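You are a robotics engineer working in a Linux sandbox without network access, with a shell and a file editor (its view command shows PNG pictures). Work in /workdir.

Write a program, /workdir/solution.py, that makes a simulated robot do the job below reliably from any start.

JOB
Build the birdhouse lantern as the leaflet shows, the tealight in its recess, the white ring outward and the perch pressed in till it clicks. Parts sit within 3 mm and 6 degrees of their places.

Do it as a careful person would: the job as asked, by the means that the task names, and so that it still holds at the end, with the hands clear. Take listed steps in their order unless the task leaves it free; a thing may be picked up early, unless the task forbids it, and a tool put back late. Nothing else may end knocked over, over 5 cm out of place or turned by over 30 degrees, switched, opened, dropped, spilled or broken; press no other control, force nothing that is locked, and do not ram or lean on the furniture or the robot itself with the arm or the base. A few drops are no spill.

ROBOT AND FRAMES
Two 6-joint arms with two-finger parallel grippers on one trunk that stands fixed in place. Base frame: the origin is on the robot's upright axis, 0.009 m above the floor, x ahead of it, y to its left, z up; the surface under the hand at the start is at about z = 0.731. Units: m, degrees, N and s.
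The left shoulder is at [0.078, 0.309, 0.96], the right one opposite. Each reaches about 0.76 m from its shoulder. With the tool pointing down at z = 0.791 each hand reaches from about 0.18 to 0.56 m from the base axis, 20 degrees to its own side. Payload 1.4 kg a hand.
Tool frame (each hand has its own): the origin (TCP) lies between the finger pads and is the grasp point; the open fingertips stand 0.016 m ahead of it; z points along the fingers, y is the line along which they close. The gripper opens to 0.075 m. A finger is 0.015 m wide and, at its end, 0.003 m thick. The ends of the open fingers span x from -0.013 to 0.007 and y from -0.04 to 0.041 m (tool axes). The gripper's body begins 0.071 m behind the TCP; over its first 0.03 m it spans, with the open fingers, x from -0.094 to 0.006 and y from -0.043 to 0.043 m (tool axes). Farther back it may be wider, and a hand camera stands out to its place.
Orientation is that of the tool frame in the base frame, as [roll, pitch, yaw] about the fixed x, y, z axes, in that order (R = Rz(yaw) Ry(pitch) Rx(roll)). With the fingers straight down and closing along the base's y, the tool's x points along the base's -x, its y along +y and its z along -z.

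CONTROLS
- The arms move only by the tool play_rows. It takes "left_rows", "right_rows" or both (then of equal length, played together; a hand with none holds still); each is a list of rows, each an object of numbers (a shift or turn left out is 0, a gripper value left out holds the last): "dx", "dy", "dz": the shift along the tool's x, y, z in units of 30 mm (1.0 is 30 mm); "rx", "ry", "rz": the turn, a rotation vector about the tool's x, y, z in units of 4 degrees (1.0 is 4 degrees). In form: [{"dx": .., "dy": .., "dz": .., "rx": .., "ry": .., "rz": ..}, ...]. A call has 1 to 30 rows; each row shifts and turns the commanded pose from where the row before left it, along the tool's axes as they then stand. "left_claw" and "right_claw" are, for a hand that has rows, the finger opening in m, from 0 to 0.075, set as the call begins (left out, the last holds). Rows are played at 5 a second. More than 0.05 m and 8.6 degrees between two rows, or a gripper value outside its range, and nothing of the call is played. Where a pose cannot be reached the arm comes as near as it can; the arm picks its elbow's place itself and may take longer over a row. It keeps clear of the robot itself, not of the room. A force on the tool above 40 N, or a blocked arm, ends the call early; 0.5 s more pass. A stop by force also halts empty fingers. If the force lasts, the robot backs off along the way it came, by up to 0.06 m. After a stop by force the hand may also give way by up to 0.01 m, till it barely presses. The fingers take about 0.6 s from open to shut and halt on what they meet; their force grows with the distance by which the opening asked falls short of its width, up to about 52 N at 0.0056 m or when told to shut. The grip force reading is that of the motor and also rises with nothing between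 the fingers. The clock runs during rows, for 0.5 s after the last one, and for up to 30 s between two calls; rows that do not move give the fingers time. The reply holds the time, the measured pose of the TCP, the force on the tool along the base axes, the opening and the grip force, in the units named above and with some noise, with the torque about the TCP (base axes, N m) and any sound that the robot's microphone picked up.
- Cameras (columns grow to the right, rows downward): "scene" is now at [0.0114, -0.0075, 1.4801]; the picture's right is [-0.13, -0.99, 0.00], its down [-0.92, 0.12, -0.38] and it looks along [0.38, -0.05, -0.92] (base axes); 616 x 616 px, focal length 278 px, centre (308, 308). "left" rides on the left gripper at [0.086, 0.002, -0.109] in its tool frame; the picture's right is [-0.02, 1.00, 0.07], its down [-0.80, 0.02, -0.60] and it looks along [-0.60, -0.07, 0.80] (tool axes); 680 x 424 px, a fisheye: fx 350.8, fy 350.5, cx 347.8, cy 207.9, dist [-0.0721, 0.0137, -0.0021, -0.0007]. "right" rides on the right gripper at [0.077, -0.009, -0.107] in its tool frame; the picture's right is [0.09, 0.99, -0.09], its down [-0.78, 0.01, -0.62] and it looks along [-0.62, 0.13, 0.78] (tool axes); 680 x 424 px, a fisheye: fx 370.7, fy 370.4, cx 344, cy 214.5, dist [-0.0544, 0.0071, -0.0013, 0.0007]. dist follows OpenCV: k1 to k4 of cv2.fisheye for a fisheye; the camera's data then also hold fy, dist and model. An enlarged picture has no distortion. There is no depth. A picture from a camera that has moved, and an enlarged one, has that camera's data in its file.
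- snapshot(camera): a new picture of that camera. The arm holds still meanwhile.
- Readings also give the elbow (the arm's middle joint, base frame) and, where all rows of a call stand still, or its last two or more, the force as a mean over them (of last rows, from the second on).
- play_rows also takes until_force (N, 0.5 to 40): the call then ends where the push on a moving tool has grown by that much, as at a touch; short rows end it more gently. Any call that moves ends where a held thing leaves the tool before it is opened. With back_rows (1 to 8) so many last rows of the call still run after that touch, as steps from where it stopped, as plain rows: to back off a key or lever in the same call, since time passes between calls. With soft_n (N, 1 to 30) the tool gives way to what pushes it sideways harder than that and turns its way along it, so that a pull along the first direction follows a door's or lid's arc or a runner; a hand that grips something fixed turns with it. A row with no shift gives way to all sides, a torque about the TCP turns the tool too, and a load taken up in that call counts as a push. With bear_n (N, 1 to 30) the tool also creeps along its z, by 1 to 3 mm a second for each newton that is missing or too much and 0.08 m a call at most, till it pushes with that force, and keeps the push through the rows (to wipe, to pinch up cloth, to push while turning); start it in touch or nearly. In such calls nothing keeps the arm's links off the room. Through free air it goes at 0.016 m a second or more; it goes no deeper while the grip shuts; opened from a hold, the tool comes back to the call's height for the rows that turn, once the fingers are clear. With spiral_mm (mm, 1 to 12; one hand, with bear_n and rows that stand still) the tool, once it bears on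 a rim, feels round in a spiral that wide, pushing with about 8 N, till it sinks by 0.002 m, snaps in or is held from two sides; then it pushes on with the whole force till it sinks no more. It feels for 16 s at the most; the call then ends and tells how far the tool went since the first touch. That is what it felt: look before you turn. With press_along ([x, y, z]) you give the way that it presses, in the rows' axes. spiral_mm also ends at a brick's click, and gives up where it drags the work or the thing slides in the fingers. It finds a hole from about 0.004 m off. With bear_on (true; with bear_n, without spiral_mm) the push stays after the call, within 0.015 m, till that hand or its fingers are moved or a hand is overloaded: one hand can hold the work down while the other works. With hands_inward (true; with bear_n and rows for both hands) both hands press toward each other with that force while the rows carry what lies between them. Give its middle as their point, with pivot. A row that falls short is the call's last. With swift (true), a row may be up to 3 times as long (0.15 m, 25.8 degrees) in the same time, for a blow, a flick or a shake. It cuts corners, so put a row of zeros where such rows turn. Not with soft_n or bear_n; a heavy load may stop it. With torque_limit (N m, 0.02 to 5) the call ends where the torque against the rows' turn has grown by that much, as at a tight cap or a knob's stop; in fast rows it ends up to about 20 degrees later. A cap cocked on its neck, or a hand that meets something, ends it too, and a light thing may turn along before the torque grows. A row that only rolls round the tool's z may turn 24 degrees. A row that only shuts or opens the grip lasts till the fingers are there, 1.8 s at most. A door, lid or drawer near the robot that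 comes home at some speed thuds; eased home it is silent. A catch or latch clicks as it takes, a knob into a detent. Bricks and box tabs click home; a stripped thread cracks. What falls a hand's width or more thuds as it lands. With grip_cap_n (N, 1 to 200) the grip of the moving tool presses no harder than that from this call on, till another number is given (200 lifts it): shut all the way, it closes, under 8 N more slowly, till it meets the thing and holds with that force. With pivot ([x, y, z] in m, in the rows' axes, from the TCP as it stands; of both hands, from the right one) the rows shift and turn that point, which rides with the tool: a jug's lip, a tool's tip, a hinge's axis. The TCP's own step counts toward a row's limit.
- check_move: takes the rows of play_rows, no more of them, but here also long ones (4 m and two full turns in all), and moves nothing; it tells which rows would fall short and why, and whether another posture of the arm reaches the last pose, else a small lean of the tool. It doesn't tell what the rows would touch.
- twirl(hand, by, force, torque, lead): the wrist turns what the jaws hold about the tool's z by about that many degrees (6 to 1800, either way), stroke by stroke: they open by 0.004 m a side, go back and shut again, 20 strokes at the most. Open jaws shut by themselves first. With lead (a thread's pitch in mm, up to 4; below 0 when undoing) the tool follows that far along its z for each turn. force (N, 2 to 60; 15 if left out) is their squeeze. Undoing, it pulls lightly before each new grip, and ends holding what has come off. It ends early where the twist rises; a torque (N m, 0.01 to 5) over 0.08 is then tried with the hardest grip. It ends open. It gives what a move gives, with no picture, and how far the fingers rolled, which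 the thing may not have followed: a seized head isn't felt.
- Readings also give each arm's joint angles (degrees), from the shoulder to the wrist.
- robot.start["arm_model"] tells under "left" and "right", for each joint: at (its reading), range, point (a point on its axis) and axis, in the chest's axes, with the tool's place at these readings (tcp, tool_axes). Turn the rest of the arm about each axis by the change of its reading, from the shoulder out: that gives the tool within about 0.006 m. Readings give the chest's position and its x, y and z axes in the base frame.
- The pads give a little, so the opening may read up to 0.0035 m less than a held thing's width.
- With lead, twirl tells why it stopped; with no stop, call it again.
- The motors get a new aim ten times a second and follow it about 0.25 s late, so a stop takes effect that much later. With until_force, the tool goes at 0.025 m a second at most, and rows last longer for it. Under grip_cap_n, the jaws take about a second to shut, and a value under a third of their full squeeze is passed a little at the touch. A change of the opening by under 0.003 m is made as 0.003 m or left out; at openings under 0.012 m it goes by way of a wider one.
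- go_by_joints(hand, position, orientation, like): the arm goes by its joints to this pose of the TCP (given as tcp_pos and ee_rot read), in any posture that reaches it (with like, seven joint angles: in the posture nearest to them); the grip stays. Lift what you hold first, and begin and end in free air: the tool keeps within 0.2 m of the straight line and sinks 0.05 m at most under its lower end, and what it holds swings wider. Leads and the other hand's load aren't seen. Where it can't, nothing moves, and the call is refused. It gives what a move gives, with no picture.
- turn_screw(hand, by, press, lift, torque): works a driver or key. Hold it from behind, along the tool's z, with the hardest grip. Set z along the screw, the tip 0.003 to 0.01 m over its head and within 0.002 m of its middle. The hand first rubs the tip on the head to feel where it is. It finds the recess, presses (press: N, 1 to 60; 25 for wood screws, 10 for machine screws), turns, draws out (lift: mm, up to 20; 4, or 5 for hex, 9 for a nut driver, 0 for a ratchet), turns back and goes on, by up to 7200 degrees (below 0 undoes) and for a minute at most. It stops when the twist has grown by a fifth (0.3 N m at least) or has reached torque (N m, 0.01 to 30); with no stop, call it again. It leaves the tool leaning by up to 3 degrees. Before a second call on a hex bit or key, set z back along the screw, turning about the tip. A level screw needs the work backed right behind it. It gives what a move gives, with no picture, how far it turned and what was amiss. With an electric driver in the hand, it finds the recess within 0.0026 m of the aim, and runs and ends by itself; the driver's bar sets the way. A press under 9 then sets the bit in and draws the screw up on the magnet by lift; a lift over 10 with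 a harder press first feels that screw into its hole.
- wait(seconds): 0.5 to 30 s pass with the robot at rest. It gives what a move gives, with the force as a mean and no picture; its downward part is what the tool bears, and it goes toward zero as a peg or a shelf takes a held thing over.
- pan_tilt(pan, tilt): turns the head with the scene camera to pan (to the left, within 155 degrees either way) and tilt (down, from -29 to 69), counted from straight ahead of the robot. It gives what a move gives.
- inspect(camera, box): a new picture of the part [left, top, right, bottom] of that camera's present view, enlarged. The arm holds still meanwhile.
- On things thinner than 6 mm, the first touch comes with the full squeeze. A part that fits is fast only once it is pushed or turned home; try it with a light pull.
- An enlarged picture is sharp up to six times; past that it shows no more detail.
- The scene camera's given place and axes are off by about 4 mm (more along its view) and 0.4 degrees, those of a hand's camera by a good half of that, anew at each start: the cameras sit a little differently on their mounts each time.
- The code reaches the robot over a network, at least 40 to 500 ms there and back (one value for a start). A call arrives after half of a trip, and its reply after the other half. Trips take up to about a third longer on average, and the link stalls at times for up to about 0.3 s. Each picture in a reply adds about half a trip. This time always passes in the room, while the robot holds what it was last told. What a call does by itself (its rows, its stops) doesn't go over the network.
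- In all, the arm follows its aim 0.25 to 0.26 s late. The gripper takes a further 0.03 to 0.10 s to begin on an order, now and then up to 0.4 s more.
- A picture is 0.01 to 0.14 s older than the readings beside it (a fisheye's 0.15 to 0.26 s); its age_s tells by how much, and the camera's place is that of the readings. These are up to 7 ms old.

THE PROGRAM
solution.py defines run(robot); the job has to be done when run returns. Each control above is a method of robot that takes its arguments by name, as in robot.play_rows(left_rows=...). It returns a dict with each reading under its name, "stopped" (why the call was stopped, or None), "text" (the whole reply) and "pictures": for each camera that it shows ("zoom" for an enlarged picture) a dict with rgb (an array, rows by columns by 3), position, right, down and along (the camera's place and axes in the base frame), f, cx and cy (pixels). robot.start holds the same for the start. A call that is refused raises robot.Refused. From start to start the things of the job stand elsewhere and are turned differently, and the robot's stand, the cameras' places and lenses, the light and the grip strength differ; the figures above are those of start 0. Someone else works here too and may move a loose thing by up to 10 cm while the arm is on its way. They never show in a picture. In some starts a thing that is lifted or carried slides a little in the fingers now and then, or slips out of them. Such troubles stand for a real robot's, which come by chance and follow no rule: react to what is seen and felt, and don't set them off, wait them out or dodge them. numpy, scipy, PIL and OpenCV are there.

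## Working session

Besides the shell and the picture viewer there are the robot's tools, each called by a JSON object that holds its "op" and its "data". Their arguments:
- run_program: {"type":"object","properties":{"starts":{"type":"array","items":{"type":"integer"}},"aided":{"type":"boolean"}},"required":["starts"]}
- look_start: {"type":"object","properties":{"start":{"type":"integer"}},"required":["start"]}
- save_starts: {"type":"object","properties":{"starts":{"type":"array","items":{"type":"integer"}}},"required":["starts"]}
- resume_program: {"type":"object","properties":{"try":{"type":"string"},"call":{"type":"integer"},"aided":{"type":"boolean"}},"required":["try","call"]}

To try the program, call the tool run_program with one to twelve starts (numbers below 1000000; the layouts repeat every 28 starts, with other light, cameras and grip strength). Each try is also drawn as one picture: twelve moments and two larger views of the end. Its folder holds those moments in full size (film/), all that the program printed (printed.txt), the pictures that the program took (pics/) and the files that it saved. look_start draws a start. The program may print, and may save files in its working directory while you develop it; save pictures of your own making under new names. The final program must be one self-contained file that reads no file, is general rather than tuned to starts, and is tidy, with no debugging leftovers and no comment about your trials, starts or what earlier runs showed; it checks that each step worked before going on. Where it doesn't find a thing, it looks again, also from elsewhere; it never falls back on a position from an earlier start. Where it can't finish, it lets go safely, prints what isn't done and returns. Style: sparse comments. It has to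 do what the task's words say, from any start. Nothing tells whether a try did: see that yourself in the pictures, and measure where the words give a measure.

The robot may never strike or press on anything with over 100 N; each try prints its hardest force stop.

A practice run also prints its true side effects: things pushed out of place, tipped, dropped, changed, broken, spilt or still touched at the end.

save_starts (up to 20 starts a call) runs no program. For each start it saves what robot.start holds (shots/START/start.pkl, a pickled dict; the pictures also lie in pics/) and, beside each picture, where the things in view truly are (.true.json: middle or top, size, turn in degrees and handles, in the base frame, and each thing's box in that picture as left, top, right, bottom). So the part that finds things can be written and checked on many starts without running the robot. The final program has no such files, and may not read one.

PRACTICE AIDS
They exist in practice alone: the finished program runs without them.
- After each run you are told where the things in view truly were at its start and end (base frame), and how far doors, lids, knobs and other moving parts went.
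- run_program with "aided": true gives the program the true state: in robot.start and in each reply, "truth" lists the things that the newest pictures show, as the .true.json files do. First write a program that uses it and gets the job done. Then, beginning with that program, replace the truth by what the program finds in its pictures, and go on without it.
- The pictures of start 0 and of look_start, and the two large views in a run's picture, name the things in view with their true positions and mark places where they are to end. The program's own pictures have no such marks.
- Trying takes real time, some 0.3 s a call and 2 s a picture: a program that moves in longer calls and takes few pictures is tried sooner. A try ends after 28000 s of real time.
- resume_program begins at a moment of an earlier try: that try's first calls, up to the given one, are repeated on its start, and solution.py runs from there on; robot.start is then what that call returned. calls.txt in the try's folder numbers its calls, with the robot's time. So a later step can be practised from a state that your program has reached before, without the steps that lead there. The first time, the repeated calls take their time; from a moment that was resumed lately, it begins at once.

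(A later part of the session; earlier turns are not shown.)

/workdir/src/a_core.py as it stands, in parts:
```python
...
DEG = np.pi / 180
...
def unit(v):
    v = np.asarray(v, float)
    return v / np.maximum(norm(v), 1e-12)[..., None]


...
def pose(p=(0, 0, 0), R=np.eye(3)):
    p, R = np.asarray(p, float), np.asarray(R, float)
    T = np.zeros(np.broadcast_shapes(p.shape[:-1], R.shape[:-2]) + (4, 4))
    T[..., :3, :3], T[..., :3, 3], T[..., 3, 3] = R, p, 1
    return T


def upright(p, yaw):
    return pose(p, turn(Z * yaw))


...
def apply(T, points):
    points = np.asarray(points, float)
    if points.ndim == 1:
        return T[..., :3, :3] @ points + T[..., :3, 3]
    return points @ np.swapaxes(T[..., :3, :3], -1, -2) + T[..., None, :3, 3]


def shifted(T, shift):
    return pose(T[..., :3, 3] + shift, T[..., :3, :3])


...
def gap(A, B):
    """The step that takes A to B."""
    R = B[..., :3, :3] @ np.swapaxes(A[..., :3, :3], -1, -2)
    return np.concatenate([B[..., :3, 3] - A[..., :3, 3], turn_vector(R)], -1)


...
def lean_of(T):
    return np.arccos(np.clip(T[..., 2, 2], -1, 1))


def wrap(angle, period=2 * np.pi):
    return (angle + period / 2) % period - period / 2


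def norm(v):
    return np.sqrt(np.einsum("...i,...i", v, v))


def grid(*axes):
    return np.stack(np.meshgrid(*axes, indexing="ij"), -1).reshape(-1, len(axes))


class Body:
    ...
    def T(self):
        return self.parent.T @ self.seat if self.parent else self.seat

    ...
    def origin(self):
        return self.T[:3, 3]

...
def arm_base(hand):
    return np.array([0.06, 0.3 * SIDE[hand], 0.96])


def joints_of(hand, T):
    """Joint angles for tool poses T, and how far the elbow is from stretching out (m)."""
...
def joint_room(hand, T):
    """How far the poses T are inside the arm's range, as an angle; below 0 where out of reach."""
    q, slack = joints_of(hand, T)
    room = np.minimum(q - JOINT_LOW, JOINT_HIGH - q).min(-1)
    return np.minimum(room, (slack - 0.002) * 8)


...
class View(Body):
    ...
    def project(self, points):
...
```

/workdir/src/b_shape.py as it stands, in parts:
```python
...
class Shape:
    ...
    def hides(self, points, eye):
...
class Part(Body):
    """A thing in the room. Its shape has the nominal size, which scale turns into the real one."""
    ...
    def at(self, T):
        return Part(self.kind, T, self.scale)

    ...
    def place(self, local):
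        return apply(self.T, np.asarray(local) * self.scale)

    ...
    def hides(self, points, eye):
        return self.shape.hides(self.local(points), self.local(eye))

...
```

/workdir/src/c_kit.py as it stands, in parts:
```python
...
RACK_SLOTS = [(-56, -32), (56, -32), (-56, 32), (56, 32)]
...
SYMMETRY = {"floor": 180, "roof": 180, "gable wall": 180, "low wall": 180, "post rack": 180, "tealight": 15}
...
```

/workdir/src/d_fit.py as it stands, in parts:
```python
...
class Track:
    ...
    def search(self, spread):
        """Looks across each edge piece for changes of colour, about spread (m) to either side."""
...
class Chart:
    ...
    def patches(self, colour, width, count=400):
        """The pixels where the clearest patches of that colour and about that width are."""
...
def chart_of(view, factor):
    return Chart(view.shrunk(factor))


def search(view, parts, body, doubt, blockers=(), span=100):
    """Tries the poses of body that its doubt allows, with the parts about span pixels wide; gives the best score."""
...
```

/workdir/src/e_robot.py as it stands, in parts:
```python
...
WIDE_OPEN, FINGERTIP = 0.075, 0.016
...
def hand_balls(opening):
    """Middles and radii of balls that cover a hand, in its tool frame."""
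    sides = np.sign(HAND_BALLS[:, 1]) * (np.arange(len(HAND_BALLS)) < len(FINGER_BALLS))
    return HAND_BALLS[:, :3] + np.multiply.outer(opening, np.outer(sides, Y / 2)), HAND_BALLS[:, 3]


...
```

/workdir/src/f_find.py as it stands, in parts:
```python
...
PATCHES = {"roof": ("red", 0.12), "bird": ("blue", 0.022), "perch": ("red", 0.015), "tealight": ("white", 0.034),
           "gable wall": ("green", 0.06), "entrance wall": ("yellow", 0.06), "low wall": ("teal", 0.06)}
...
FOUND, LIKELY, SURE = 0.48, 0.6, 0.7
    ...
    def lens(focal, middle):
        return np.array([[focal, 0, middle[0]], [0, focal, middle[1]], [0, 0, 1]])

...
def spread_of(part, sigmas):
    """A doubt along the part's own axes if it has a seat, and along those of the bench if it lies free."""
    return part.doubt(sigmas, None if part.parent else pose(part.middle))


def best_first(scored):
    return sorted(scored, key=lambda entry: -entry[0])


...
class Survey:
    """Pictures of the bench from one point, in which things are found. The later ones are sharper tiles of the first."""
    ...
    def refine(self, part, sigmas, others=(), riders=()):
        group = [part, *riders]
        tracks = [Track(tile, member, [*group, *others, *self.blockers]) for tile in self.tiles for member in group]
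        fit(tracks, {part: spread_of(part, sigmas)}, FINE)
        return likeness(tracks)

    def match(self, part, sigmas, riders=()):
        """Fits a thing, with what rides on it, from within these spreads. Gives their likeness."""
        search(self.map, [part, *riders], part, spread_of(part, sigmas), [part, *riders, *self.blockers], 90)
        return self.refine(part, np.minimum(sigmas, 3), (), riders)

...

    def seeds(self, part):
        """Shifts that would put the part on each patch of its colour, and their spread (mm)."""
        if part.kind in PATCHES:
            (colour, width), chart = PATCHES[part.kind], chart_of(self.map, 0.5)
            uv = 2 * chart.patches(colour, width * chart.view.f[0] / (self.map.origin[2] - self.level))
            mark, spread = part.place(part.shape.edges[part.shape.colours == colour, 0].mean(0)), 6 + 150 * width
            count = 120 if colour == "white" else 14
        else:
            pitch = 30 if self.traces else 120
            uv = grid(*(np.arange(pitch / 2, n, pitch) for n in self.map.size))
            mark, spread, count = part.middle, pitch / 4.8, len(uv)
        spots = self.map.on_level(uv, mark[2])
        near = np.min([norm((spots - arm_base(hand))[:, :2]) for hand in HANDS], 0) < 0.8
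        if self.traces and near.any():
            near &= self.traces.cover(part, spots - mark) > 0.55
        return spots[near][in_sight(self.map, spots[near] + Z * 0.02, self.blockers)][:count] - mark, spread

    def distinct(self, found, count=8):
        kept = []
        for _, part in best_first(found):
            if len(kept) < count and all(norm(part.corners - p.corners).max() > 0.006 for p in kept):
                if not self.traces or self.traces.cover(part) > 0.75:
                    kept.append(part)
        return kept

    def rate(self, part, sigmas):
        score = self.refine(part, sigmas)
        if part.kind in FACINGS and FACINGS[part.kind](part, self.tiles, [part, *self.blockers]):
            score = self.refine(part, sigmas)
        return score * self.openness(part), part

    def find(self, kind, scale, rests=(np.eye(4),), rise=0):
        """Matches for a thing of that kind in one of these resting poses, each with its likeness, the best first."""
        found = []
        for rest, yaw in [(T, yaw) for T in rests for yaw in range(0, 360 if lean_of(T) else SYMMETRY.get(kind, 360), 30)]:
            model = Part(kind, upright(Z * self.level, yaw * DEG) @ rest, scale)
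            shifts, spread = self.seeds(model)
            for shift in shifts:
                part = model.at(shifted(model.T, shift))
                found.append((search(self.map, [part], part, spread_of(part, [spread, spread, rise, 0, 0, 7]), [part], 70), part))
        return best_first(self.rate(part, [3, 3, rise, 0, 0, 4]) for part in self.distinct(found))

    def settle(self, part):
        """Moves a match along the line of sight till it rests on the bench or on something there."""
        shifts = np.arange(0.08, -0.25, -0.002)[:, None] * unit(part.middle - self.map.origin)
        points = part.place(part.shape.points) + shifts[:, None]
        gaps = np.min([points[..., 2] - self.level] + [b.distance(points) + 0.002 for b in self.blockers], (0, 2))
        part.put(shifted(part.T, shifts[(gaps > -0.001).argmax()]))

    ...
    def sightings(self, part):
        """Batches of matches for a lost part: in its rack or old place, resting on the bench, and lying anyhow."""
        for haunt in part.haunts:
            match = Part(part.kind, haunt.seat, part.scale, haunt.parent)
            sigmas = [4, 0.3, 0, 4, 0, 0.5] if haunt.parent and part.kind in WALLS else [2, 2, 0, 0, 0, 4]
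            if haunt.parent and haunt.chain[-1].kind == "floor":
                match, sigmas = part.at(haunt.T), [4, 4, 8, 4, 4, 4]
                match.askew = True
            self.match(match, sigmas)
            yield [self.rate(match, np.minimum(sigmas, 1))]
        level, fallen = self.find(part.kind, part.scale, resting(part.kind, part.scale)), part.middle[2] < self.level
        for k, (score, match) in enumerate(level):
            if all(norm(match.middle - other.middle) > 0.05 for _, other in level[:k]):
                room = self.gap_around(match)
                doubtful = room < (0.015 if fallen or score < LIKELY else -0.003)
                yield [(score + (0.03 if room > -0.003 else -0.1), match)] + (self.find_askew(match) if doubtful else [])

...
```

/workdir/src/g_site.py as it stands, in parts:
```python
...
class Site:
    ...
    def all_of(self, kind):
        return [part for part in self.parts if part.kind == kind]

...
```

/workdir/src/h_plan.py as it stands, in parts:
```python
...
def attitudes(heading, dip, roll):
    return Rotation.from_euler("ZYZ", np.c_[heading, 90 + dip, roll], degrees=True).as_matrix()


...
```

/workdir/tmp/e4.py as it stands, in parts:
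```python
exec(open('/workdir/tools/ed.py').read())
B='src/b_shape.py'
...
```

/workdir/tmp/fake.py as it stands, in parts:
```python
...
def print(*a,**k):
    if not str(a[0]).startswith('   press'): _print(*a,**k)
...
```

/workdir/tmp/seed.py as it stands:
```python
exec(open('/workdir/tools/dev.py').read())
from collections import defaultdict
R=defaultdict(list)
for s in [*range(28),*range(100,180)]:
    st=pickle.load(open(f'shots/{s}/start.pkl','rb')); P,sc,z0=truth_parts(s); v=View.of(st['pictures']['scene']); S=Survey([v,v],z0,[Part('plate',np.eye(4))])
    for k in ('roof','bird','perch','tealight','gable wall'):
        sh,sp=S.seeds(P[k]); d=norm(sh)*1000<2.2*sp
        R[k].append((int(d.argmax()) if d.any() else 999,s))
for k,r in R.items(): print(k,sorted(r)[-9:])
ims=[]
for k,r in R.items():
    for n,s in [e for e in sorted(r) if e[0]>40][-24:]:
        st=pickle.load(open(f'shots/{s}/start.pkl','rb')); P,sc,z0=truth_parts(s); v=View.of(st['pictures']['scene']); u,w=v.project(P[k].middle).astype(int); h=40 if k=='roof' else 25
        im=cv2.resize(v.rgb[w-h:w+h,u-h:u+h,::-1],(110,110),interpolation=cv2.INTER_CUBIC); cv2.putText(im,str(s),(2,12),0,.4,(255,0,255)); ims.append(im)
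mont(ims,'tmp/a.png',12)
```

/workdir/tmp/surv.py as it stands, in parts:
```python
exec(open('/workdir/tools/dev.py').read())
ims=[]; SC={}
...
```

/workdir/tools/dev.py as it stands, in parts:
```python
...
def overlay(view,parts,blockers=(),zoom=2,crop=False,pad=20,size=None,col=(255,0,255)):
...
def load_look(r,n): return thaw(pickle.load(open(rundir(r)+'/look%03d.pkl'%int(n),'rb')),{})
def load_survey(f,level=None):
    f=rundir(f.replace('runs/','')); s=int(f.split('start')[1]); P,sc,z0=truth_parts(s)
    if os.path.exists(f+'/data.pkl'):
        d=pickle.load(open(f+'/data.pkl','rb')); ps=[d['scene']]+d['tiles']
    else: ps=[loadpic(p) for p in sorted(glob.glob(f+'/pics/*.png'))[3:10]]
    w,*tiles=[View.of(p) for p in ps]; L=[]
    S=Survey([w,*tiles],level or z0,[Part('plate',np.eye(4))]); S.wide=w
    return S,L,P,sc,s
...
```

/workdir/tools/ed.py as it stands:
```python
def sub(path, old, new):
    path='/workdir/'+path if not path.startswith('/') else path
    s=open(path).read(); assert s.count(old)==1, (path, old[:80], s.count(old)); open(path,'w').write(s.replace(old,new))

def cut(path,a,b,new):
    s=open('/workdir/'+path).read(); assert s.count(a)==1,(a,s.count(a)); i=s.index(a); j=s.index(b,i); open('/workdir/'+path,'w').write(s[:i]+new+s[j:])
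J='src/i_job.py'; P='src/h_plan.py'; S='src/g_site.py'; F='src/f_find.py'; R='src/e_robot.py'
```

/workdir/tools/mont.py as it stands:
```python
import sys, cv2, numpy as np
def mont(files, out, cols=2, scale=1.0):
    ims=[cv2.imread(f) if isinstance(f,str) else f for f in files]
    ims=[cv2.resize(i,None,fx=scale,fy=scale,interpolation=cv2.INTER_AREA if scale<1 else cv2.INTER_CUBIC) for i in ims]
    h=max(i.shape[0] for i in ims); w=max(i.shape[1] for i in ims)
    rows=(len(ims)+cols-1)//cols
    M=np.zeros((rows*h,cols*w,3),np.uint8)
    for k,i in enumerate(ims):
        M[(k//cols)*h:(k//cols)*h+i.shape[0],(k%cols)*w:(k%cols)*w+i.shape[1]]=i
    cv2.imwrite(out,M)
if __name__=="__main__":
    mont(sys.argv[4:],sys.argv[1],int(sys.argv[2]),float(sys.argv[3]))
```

View /workdir/tmp/a.png

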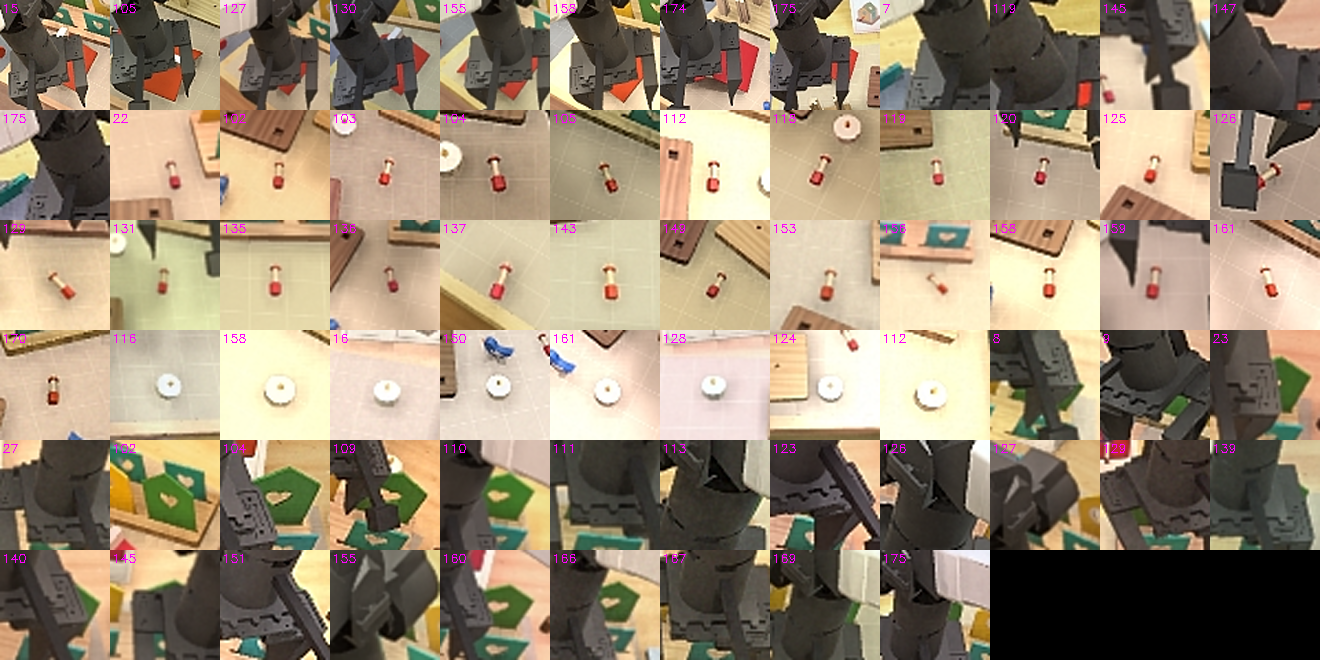

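```bash
cd /workdir && python3 - <<'E'
import json,numpy as np
for s in range(100,180):
    a,b=(json.load(open(f'shots/{n}/pics/000_scene.true.json'))['things'] for n in (s,s%28))
    for t in a:
        c=[u for u in b if u['name']==t['name']]
        if c:
            u=min(c,key=lambda u:np.linalg.norm(np.subtract(u['centre'],t['centre'])))
            d=np.linalg.norm(np.subtract(u['centre'],t['centre'])[:2])
            if d>.002 or abs((u['yaw']-t['yaw']+180)%360-180)>2 or abs(u['size'][0]-t['size'][0])>.001: print(s,t['name'],round(d,3),u['yaw'],t['yaw'])
exec(open('tools/ed.py').read())
cut(F,'    def seeds(self, part):','        spots = self.map.on_level','''    def seeds(self, part, by_colour):
        """Shifts that would put the part on each patch of its colour, or all over the bench, and their spread (mm)."""
        if by_colour:
            (colour, width), chart = PATCHES[part.kind], chart_of(self.map, 0.5)
            uv = 2 * chart.patches(colour, width * chart.view.f[0] / (self.map.origin[2] - self.level))
            painted = [solid for solid in part.shape.solids if solid.colour == colour][-1]
            mark, spread = part.place((painted.low + painted.high) @ painted.axes / 2), 5 + 160 * width
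            count = 120 if colour == "white" else 20
        else:
            pitch = 30 if self.traces else 120
            uv = grid(*(np.arange(pitch / 2, n, pitch) for n in self.map.size))
            mark, spread, count = part.middle, pitch / 4.8, len(uv)
''')
cut(F,'''        found = []
        for rest, yaw in''','    def settle(','''        models = [Part(kind, upright(Z * self.level, yaw * DEG) @ rest, scale)
                  for rest in rests for yaw in range(0, 360 if lean_of(rest) else SYMMETRY.get(kind, 360), 30)]
        matches = []
        for by_colour in (True, False) if kind in PATCHES else (False,):
            found = []
            for model in models:
                shifts, spread = self.seeds(model, by_colour)
                for part in map(model.at, shifted(model.T, shifts)):
                    doubt = spread_of(part, [spread, spread, rise, 0, 0, 7])
                    found.append((search(self.map, [part], part, doubt, [part], 70), part))
            matches = best_first(matches + [self.rate(part, [3, 3, rise, 0, 0, 4]) for part in self.distinct(found)])
            if matches and (matches[0][0] > enough or self.traces and kind != "tealight"):
                break
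        return matches

''')
sub(F,'rests=(np.eye(4),), rise=0):','rests=(np.eye(4),), rise=0, enough=LIKELY):')
sub(F,'''        found = []
        for (_, gable), (x, y) in itertools.product(self.find("gable wall", scale, [pose(Z * 0.005)])[:2], RACK_SLOTS):''','''        found, gables = [], self.find("gable wall", scale, [pose(Z * 0.005)], enough=0.35)
        for (_, gable), (x, y) in itertools.product(gables[:3], RACK_SLOTS):''')
sub('tmp/seed.py','S.seeds(P[k])','S.seeds(P[k],True)')
E
grep -n "def shifted" -A3 src/a_core.py; python3 tmp/seed.py & python3 tmp/surv.py 047_start{35,36} 040_start15 041_start18 ; wait
```

```text
100 warp roller 0.123 -23.0 15.0
103 warp roller 0.103 -17.0 13.0
110 warp roller 0.083 -20.0 -11.0
112 warp roller 0.083 22.0 19.0
115 warp roller 0.084 -34.0 -9.0
116 warp roller 0.089 14.0 25.0
117 warp roller 0.114 -27.0 0.0
119 warp roller 0.081 4.0 18.0
125 warp roller 0.094 8.0 -12.0
137 bead handle 0.126 -3.0 -30.0
138 warp roller 0.083 -20.0 -11.0
140 warp roller 0.083 22.0 19.0
145 warp roller 0.114 -27.0 0.0
147 warp roller 0.081 4.0 18.0
149 warp roller 0.143 39.0 51.0
151 warp roller 0.104 -3.0 -17.0
152 warp roller 0.109 7.0 17.0
153 warp roller 0.094 8.0 -12.0
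156 warp roller 0.123 -23.0 15.0
158 bead handle 0.111 -30.0 -46.0
165 bead handle 0.126 -3.0 -30.0
166 warp roller 0.083 -20.0 -11.0
171 warp roller 0.084 -34.0 -9.0
172 warp roller 0.089 14.0 25.0
68:def shifted(T, shift):
69-    return pose(T[..., :3, 3] + shift, T[..., :3, :3])
70-
71-
roof [(999, 105), (999, 107), (999, 127), (999, 130), (999, 155), (999, 158), (999, 164), (999, 174), (999, 175)]
bird [(1, 133), (1, 146), (1, 165), (1, 167), (999, 7), (999, 119), (999, 145), (999, 147), (999, 175)]
perch [(4, 106), (4, 162), (5, 128), (6, 100), (7, 16), (7, 145), (8, 124), (13, 139), (18, 126)]
tealight [(37, 111), (46, 116), (55, 158), (58, 16), (58, 150), (76, 161), (80, 128), (81, 124), (101, 112)]
gable wall [(999, 145), (999, 148), (999, 151), (999, 155), (999, 164), (999, 166), (999, 167), (999, 169), (999, 174)]
35 0.998 fl98 ga52/24 wa92 po78 ro92/29 bi71/14 pe89/34 te76/26 3 48s
36 0.992 fl99 ga45/24 wa87 po82 ro91/24 bi81/00 pe92/65 te85/36 2 44sTraceback (most recent call last):
  File "/workdir/tmp/surv.py", line 7, in <module>
    t=time.time(); S,L,P,sc,s=load_survey(f); w=S.wide; ps,L=S.kit(); bad=[]
                                                             ~~~~~^^
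  File "/workdir/src/f_find.py", line 340, in kit
    eye, (floor,) = self.map.origin, surest(self.find("floor", 1.0, rise=35), "floor", LIKELY)
                                     ~~~~~~^^^^^^^^^^^^^^^^^^^^^^^^^^^^^^^^^^^^^^^^^^^^^^^^^^^
  File "/workdir/tmp/surv.py", line 5, in surest
    def surest(x,n,*a): SC[n[:4]]='%.2f'%max(e[0] for e in x); return _s(x,n,*a)
                                                                      ~~^^^^^^^^
  File "/workdir/src/f_find.py", line 49, in surest
    raise Trouble(f"the {name} is not in sight")
Trouble: the floor is not in sight
```

```bash
cd /workdir && cat > tmp/s15.py <<'E'
exec(open('/workdir/tools/dev.py').read())
for f in sys.argv[1:]:
    S,L,P,sc,s=load_survey(f)
    def distinct(self,found,count=8,old=Survey.distinct):
        r=old(self,found,8); sc={id(p):q for q,p in found}
        print(f,*['%.2f(%.0f,%.0f,z%.0f)%.2f'%(sc[id(p)],norm(np.cross(p.origin-P['floor'].origin,unit(p.origin-S.map.origin)))*1000,wrap(gap(P['floor'].T,p.T)[5]/DEG,180),(p.origin[2]-S.level)*1000,self.rate(p.at(p.T),[3,3,35,0,0,4])[0]) for p in r[:5]])
        return r[:1]
    S.distinct=functools.partial(distinct,S); S.find('floor',1.0,rise=35); print(sc)
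E
python3 tmp/s15.py 040_start15 047_start35
```

```text
040_start15 0.74(3,0,z-19)0.53 0.71(4,-0,z-15)0.54 0.69(10,1,z69)0.55 0.66(8,0,z76)0.49 0.55(23,89,z-98)0.53
1.0598507462686566
047_start35 0.69(9,1,z-16)0.98 0.62(22,-1,z-101)0.34 0.45(191,77,z-24)0.25 0.44(197,10,z-41)0.31 0.43(246,14,z31)0.36
0.9542786069651741
```

```bash
cd /workdir && python3 - <<'E'
exec(open('tools/ed.py').read())
sub(F,'''    def match(self, part, sigmas, riders=()):''','''    def match(self, part, sigmas, riders=(), span=90):''')
sub(F,'''[part, *riders, *self.blockers], 90)
        return self.refine(part, np.minimum(sigmas, 3), (), riders)''','''[part, *riders, *self.blockers], span)
        return self.refine(part, np.minimum(sigmas, (3, 3, 30, 3, 3, 3)), (), riders)''')
sub(F,'''    def rate(self, part, sigmas):
        score = self.refine(part, sigmas)''','''    def rate(self, part, sigmas):
        score = self.match(part, sigmas, span=140)''')
sub(F,'''            self.match(match, sigmas)
            yield [self.rate(match, np.minimum(sigmas, 1))]''','''            yield [self.rate(match, sigmas)]''')
E
cat > tmp/survall.sh <<'E'
cd /workdir; L=$(for s in $(ls -d runs/0[3-9]*_start* | sed 's/.*start//' | sort -nu); do ls -d runs/0[3-9]*_start$s 2>/dev/null | while read d; do [ -f $d/look001.pkl ] && [ -f $d/pics/004_scene.png -o -f $d/pics/003_scene.png -o -f $d/pics/005_scene.png ] && basename $d; done | head -1; done); set -- $L; n=$(($#/2)); (python3 tmp/surv.py ${@:1:$n} > tmp/o1 2>&1 & python3 tmp/surv.py ${@:$((n+1))} > tmp/o2 2>&1; wait); cat tmp/o1 tmp/o2
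E
(bash tmp/survall.sh > tmp/o3 2>&1 &) ; python3 - <<'E'
exec(open('/workdir/tools/dev.py').read())
job,(views,parts,*_)=load_look('54',1); s=job.site; t=parts[0]; a=s.arms[0]
print(len(views),[(b.kind if hasattr(b,'kind') else b.hand) for b in [*s.things,*s.arms] if b.hides(t.place(t.shape.points),a.lens.origin).mean()>.3],a.lens.project(t.middle),a.lens.origin,a.T[:3,2],a.T[:3,0], [(l.origin,l.scale) for l in s.leaflets])
E
ls runs/047_start54/film
```

```text
0 ['tealight', 'leaflet'] [396.3907 189.7709] [0.6708 0.0901 0.8186] [ 0.9042 -0.0019 -0.427 ] [-0.0805 -0.9828 -0.1661] [(array([ 0.6234, -0.7621,  0.74  ]), np.float64(0.9850898872083452)), (array([0.7297, 0.5993, 0.74  ]), np.float64(0.9843989134482372)), (array([ 0.6487, -0.0662,  0.74  ]), np.float64(1.0000317777133492))]
00_0s.png
01_8s.png
02_36s.png
03_70s.png
04_78s.png
05_92s.png
06_94s.png
07_134s.png
08_147s.png
09_182s.png
10_192s.png
11_207s.png
```

```bash
cd /workdir && python3 - <<'E'
exec(open('/workdir/tools/dev.py').read())
job,(views,parts,*_)=load_look('54',1); s=job.site; S=load_survey('047_start54')[0]
a=overlay(S.map,[*s.leaflets,*s.parts],zoom=1)[0:700,50:800]
b=cv2.imread('runs/047_start54/film/04_78s.png'); print(b.shape)
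mont([a,cv2.resize(b,None,fx=700/b.shape[0],fy=700/b.shape[0])],'tmp/a.png',2)
E
```

```text
(400, 640, 3)
```

View /workdir/tmp/a.png

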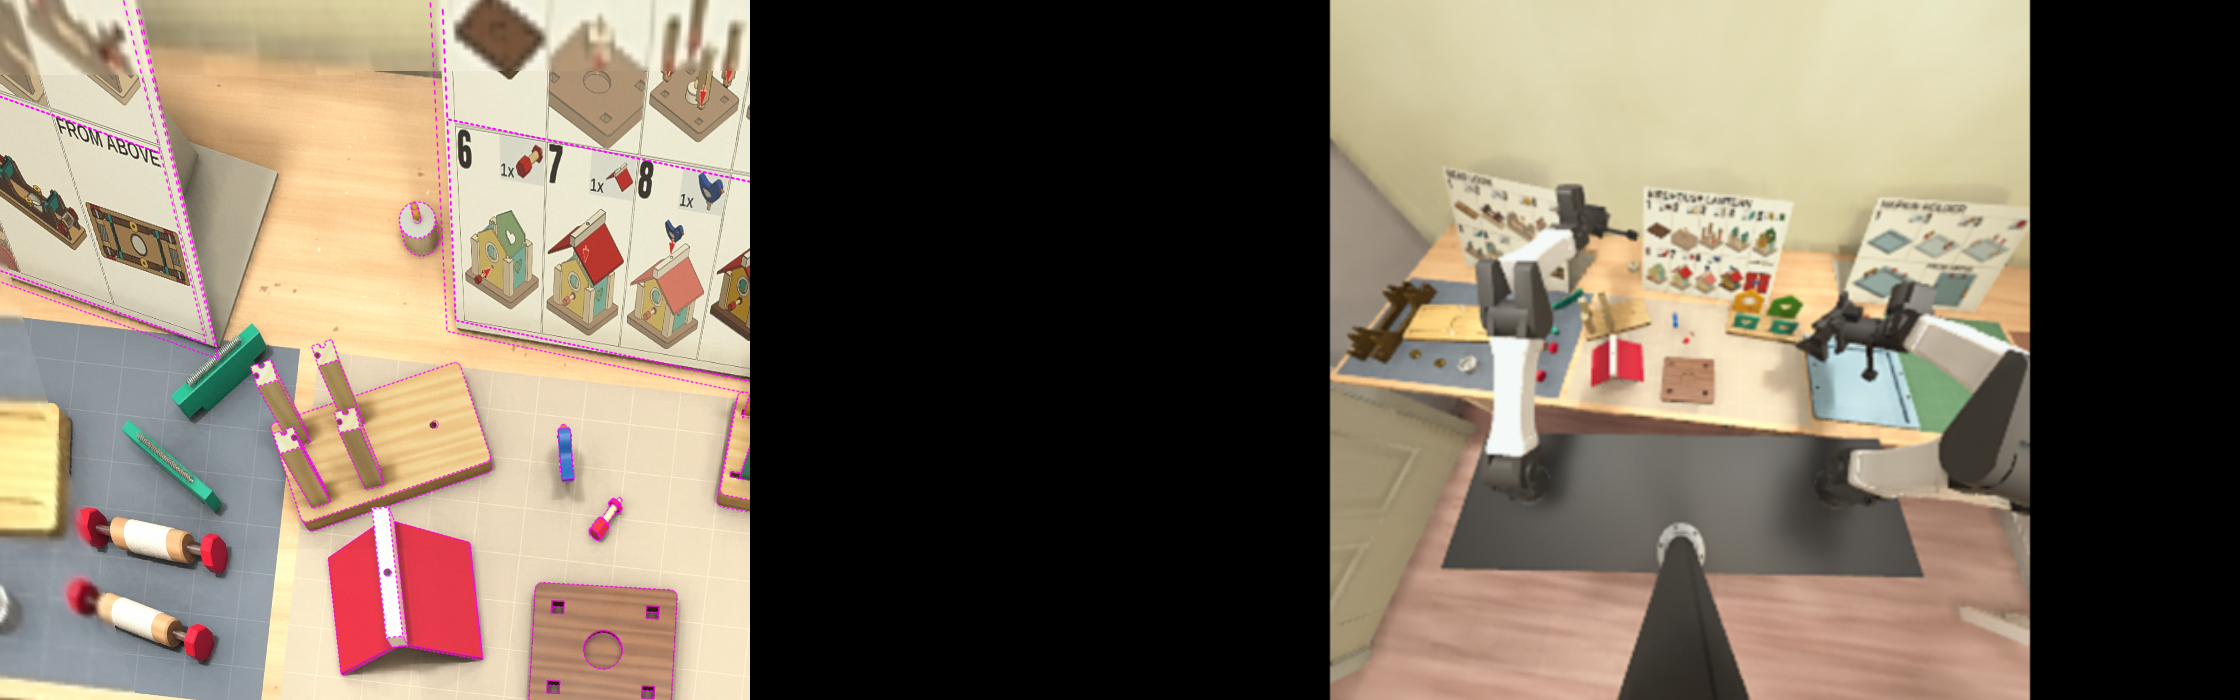

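```bash
cd /workdir && grep -h "^T " runs/04[345]*/log.txt | cut -c1-200; grep -h "^DRAG\|^dragged" runs/03[5-9]*/log.txt runs/04[012]*/log.txt | cut -c1-50 | paste - - | head -20; python3 - <<'E'
exec(open('/workdir/tools/dev.py').read())
for n in (2,4,6,8,10,12):
    job,(views,parts,*_)=load_look('39',n); a=job.site.arms[0]; print(n,a.T[:3,2].round(2),a.T[:3,0].round(2))
E
sed -n '/^def joints_of/,/^def joint_room/p;/^def joint_room/,/^$/p' src/*.py | head -50; grep -n "LIMITS\|WRIST_TO_TCP =\|FINGERTIPS =\|FINGERTIP" src/a_core.py src/e_robot.py | head
```

```text
T (-11, 0, 18.6) 5 cost 1.5 dip 35 ytilt -54 sank 9.2 [ 2. -0.  1.] [-8.  1.  8.] [ 3. -1.  4.] press [3. 1. 0.] tip [-18.  -1.   1.] moved [-23.   0.   0.]
T (-11, 0, 18.6) 12 cost 0.6 dip 35 ytilt 54 sank 13.5 [-5.  1.  2.] [-7.  1. 16.] [37. -1. -3.] press [11. -0.  0.] tip [-23.  -4. -15.] moved [-23.  -2.   1.]
T (-10, 0, 18.6) 2 cost 1.7 dip 35 ytilt -54 sank 2.8 [ 2. -2. -0.] [3. 0. 3.] [ 6. -2. -2.] press [2. 0. 0.] tip [-26.  -1. -12.] moved [ 3. -0.  1.]
T (-10, 0, 18.6) 2 cost 1.5 dip 35 ytilt -54 sank 7.8 [-8.  0.  2.] [-7.  1.  5.] [-8.  0.  3.] press [0. 0. 0.] tip [-3. 25. -7.] moved [3. 1. 0.]
T (8, -17, 22) 0 cost 2.4 dip 35 ytilt -45 sank 0.0 [-5.  3.  2.] [-5.  3.  2.] [ 5. -2.  1.] press [0. 0. 0.] tip [ 2. 32.  2.] moved [ 1. 19.  0.]
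T (0, -10, 18.6) 4 cost 3.2 dip 35 ytilt -32 sank 7.7 [-4.  2.  0.] [ 5. -5.  6.] [-4.  3.  4.] press [0. 0. 0.] tip [ -6. -20. -11.] moved [1. 0. 0.]
T (0, 10, 18.6) 4 cost 2.9 dip 35 ytilt -45 sank 5.1 [ 2. -1.  4.] [ 3. -2. 12.] [ 6. -4. 10.] press [0. 0. 0.] tip [-14.   0.   5.] moved [0. 0. 0.]
T (0, 10, 18.6) 2 cost 3.1 dip 35 ytilt -32 sank 6.2 [-7.  3.  2.] [-1.  1.  4.] [-3.  1. -0.] press [0. 0. 0.] tip [ -7.  24. -13.] moved [ 5. -3.  0.]
T (0, 10, 18.6) 2 cost 3.0 dip 35 ytilt -45 sank 5.8 [-7.  1.  2.] [ 4. -1.  2.] [ 8. -1.  1.] press [1. 0. 0.] tip [-16.   0.   0.] moved [-12.  -1.   0.]
DRAG c17 tealight left [-58.  16.]	dragged [13.6 4.9 -2.0 | 0.0 -0.0 -13.7]
DRAG c37 tealight left [-60.   0.]	dragged [-58.4 -0.6 -1.3 | -0.0 0.0 0.8]
DRAG c178 post rack left [-35.   9.]	dragged [1.0 0.6 -0.3 | 0.0 -0.0 0.1]
DRAG c198 post rack left [-36.   8.]	dragged [0.1 0.1 -0.3 | 0.0 -0.0 0.2]
DRAG c218 post rack left [-36.   8.]	dragged [0.0 0.2 -0.2 | 0.0 -0.0 0.1]
DRAG c239 post rack left [-36.   8.]	dragged [-0.6 0.3 -0.0 | 0.0 -0.0 0.0]
DRAG c742 perch right [ 58. -16.]	dragged [59.5 -15.7 -0.0 | 0.0 0.0 1.0]
DRAG c17 tealight left [ -90. -156.]	dragged [11.8 -16.8 -4.4 | 0.0 -0.0 0.2]
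DRAG c39 tealight left [-127. -127.]	dragged [3.1 -0.3 -1.3 | 0.0 -0.0 -0.5]
DRAG c59 tealight left [-127. -127.]	dragged [2.9 -1.3 -0.5 | -0.0 -0.0 0.3]
DRAG c80 tealight left [-127. -127.]	dragged [-119.5 -127.9 -0.4 | 0.0 -0.0 1.5]
DRAG c903 bird right [ -75. -130.]	dragged [4.5 -62.5 15.0 | -74.7 -38.5 71.7]
DRAG c17 tealight left [ -90. -156.]	dragged [-2.5 -5.5 -5.5 | 0.0 0.0 -0.8]
DRAG c44 tealight left [-127. -127.]	dragged [-0.2 -7.5 -1.0 | 0.0 -0.0 0.1]
DRAG c69 tealight left [-22.  39.]	dragged [-29.1 32.6 -0.1 | 0.0 -0.0 1.2]
DRAG c95 tealight left [-15.  26.]	dragged [-21.9 22.2 0.1 | 0.0 -0.0 1.4]
2 [ 0.76 -0.02 -0.65] [-0.35 -0.85 -0.39]
4 [ 0.82 -0.02 -0.57] [-0.45 -0.63 -0.63]
6 [ 0.81 -0.15 -0.57] [-0.44 -0.8  -0.41]
8 [ 0.77 -0.29 -0.57] [-0.57 -0.71 -0.41]
10 [ 0.77 -0.26 -0.58] [-0.55 -0.73 -0.41]
12 [ 0.53 -0.63 -0.57] [ 0.7   0.7  -0.14]
def joints_of(hand, T):
    """Joint angles for tool poses T, and how far the elbow is from stretching out (m)."""
    R = T[..., :3, :3]
    w = T[..., :3, 3] - R @ WRIST_TO_TCP - arm_base(hand)
    swing = np.arctan2(w[..., 1], w[..., 0])
    c, s = np.cos(swing)[..., None], np.sin(swing)[..., None]
    M = R @ DOWN
    out, across = c * M[..., 0, :] + s * M[..., 1, :], c * M[..., 1, :] - s * M[..., 0, :]
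    pitch = np.arctan2(out[..., 2], M[..., 2, 2])
    side = -np.arcsin(np.clip(across[..., 2], -1, 1))
    roll = np.arctan2(across[..., 0], across[..., 1])
    r = np.hypot(w[..., 0], w[..., 1]) + WRIST_LINK * np.sin(pitch) - SHOULDER_OUT
    h = w[..., 2] + WRIST_LINK * np.cos(pitch)
    d = np.hypot(r, h)
    bend = np.arccos(np.clip((d * d - UPPER_ARM ** 2 - FOREARM ** 2) / (2 * UPPER_ARM * FOREARM), -1, 1))
    lift = np.arctan2(r, h) - np.arctan2(FOREARM * np.sin(bend), UPPER_ARM + FOREARM * np.cos(bend))
    elbow = bend - FOREARM_BEND
    q = np.stack([swing, lift, elbow, wrap(pitch - lift - elbow), side, roll], -1)
    return q, UPPER_ARM + FOREARM - d


def arm_points(hand, q):
    """Shoulder, elbow and both wrist joints for joint angles q."""
    out = np.stack([np.cos(q[..., 0]), np.sin(q[..., 0]), 0 * q[..., 0]], -1)
    points = [arm_base(hand) + SHOULDER_OUT * out]
    angles = (q[..., 1], q[..., 1] + q[..., 2] + FOREARM_BEND, q[..., 1:4].sum(-1) + np.pi)
    for length, a in zip((UPPER_ARM, FOREARM, WRIST_LINK), angles):
        points.append(points[-1] + length * (np.sin(a)[..., None] * out + np.cos(a)[..., None] * Z))
    return np.stack(points, -2)


def tool_at(hand, q):
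    angles = np.stack([q[..., 0], q[..., 1:4].sum(-1), q[..., 4]], -1)
    R = Rotation.from_euler("ZYX", angles).as_matrix() @ turn(q[..., 5:] * Z) @ DOWN
    return pose(arm_points(hand, q)[..., 3, :] + R @ WRIST_TO_TCP, R)


def joint_axes(hand, T):
    """A point on each joint's axis and that axis, with the tool at T."""
    q = joints_of(hand, T)[0]
    shoulder, elbow, wrist, knuckle = arm_points(hand, q)
    across = turn(Z * q[0]) @ Y
    side = turn(Z * q[0]) @ turn(Y * q[1:4].sum()) @ X
    return (np.array([arm_base(hand), shoulder, elbow, wrist, knuckle, knuckle]),
            np.array([Z, across, across, across, side, -T[:3, 2]]))


def joint_moves(hand, T):
    """The step of the tool at T for a turn of each joint."""
    points, axes = joint_axes(hand, T)
src/a_core.py:142:WRIST_TO_TCP = np.array([0.044, 0, 0.1663])
src/e_robot.py:5:WIDE_OPEN, FINGERTIP = 0.075, 0.016
src/e_robot.py:18:FINGERTIPS = HAND_BALLS[:8, :3]
```

```bash
cd /workdir && sed -n 136,146p src/a_core.py; grep -n "^def joint_room" -A9 src/a_core.py; sed -n 1,42p src/e_robot.py; cat > tmp/reach.py <<'E'
exec(open('/workdir/tools/dev.py').read())
job,_=load_look('54',1); s=job.site; a=s.arms[0]; t=s.all_of('tealight')[0]; b=arm_base('left'); out=unit((t.origin-b)*(1,1,0)); print('r',norm((t.origin-b)[:2]),b)
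h=np.arctan2(out[1],out[0])/DEG
for roll in (180,160,140,90,0):
  for dip in (25,35,40,45,50):
    rs=np.arange(.6,.8,.001); R=attitudes(np.array([h]),np.array([dip]),np.array([roll]))[0]
    best=[]
    for dh in (-12,-6,0,6,12):
        R=attitudes(np.array([h+dh]),np.array([dip]),np.array([roll]))[0]
        T=pose(b*(1,1,0)+rs[:,None]*out+Z*(s.level+.025)-R[:,2]*FINGERTIP,R); room=joint_room('left',T); m,rad=hand_balls(.02)
        best.append([rs[room>3*DEG].max(),rs[room>0].max(),rs[joints_of('left',T)[1]>0].max()])
    c=(apply(T[0],m)[:,2]-rad).min()-s.level
    if c>-.008: print(roll,dip,np.max(best,0),'clear %.0f'%(c*1000),'xz %.2f'%R[2,0])
E
python3 tmp/reach.py
```

```text
# ---------------------------------------------------------------- arm kinematics

DOWN = np.diag([-1.0, 1.0, -1.0])
UPPER_ARM, FOREARM, FOREARM_BEND = 0.264, np.hypot(0.245, 0.06), np.arctan2(0.245, 0.06)
SHOULDER_OUT, WRIST_LINK = 0.02, 0.074
WRIST_TO_TCP = np.array([0.044, 0, 0.1663])
JOINT_LOW = np.array([-100, -88, -88, -178, -88, -118]) * DEG
JOINT_HIGH = np.array([100, 118, 85, -2, 88, 118]) * DEG
JOINT_STIFFNESS = np.array([280, 280, 200, 12, 12, 10])

211:def joint_room(hand, T):
212-    """How far the poses T are inside the arm's range, as an angle; below 0 where out of reach."""
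213-    q, slack = joints_of(hand, T)
214-    room = np.minimum(q - JOINT_LOW, JOINT_HIGH - q).min(-1)
215-    return np.minimum(room, (slack - 0.002) * 8)
216-
217-
218-# ---------------------------------------------------------------- cameras
219-
220-OPPONENT = np.array([[0.33, 0.34, 0.33], [0.9, -0.9, 0], [0.45, 0.45, -0.9]], np.float32).T


# ---------------------------------------------------------------- the robot

WIDE_OPEN, FINGERTIP = 0.075, 0.016
HAND_MASS_AT = np.array([-0.03, 0, -0.11])
# sections through a finger: z, how far it reaches along x, its thickness, and a margin (mm)
FINGER_RIBS = [(16, -5, 3, 0.5), (8, -14, 4, 0.5), (0, -22, 6, 1), (-10, -33, 8, 2), (-20, -44, 13, 2.5), (-30, -57, 18, 3),
               (-42, -86, 24, 3), (-58, -92, 26, 3)]
FINGER_BALLS = [(x, side * y, z, margin) for z, end, back, margin in FINGER_RIBS
                for x in np.linspace(end, 6, 2 + (6 - end) // 24) for side in (1, -1) for y in (0.5, back)]
FINGER_BALLS += [(x, side * y, z, margin) for a, b in zip(FINGER_RIBS, FINGER_RIBS[1:])
                 for z, end, back, margin in np.linspace(a, b, 2 + int(norm(np.subtract(a, b)[:2]) / (4 + 2 * a[3])))[1:-1]
                 for x, y in ((end, 0.5), (6, back)) for side in (1, -1)]
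HAND_BALLS = np.array(FINGER_BALLS + [(x, y, -73, 15) for x in (-82, -56, -32, -6) for y in (-32, 0, 32)]
                      + [(-44, 0, z, 31) for z in (-100, -125, -150, -170)] + [(-78, 0, -96, 21), (90, -3, -120, 27)]
                      + [(x, 0, -120, 9) for x in (-5, 12, 29, 46, 63)]) / 1000
FINGERTIPS = HAND_BALLS[:8, :3]


def hand_balls(opening):
    """Middles and radii of balls that cover a hand, in its tool frame."""
    sides = np.sign(HAND_BALLS[:, 1]) * (np.arange(len(HAND_BALLS)) < len(FINGER_BALLS))
    return HAND_BALLS[:, :3] + np.multiply.outer(opening, np.outer(sides, Y / 2)), HAND_BALLS[:, 3]


def hand_parts(opening, tool=None):
    return [Part(kind, pose(Y * side * opening / 2), 1.0, tool) for kind, side in (("finger", 1), ("thumb", -1), ("palm", 0))]


def limb_balls(hand, T):
    """Middles and radii of balls that cover an arm from its shoulder to its wrist."""
    q = joints_of(hand, T)[0]
    shoulder, elbow, wrist, knuckle = np.moveaxis(arm_points(hand, q), -2, 0)
    across = np.stack([-np.sin(q[..., 0]), np.cos(q[..., 0]), 0 * q[..., 0]], -1)
    motor = np.cross(across, unit(wrist - knuckle))
    crook = elbow + 0.06 * np.cross(unit(wrist - elbow), across)
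    middles = [a + (b - a) * t for a, b in ((shoulder, elbow), (crook, wrist)) for t in np.linspace(0, 1, 7)]
    middles += [knuckle + 0.06 * motor, (wrist + knuckle) / 2 + 0.05 * motor]
    return np.stack(middles, -2), np.array([0.048] * 9 + [0.04] * 5 + [0.04, 0.034])


r 0.7403660703038076 [0.06 0.3  0.96]Traceback (most recent call last):
  File "/workdir/tmp/reach.py", line 11, in <module>
    best.append([rs[room>3*DEG].max(),rs[room>0].max(),rs[joints_of('left',T)[1]>0].max()])
                 ~~~~~~~~~~~~~~~~~~^^
    return umr_maximum(a, axis, None, out, keepdims, initial, where)
ValueError: zero-size array to reduction operation maximum which has no identity
```

```bash
cd /workdir && sed -i 's/\.max(),/.max(initial=0),/g; s/\.max()\])/.max(initial=0)])/' tmp/reach.py && python3 tmp/reach.py; python3 - <<'E'
import pickle
s=pickle.load(open('/workdir/shots/0/start.pkl','rb'))
m=s['arm_model']['left']; print([j['range'] for j in (m['joints'] if 'joints' in m else m.values()) if isinstance(j,dict)])
E
cat tmp/o1 tmp/o2 | awk 'NF>12' ; wc -l tmp/o1 tmp/o2
```

```text
r 0.7403660703038076 [0.06 0.3  0.96]
180 40 [0.    0.    0.756] clear -7 xz 0.77
180 45 [0.    0.    0.746] clear 2 xz 0.71
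180 50 [0.    0.    0.733] clear 11 xz 0.64
160 45 [0.    0.    0.745] clear -2 xz 0.66
160 50 [0.    0.    0.732] clear 7 xz 0.60
140 40 [0.    0.    0.753] clear -8 xz 0.59
140 45 [0.    0.    0.741] clear 1 xz 0.54
140 50 [0.    0.    0.728] clear 10 xz 0.49
90 25 [0.757 0.764 0.766] clear 13 xz -0.00
90 35 [0.74  0.747 0.749] clear 14 xz -0.00
90 40 [0.728 0.735 0.737] clear 15 xz -0.00
90 45 [0.714 0.72  0.722] clear 15 xz -0.00
90 50 [0.698 0.704 0.706] clear 16 xz -0.00
0 35 [0.712 0.718 0.72 ] clear 2 xz -0.82
0 40 [0.695 0.702 0.704] clear 16 xz -0.77
0 45 [0.677 0.684 0.686] clear 20 xz -0.71
0 50 [0.657 0.664 0.666] clear 21 xz -0.64
[]
16 1.006 fl66 ga47/23 wa61 po86 ro91/32 bi75/00 pe93/28 te82/34 2 49s floor 610/33
  2 tmp/o1
  2 tmp/o2
  4 total
```

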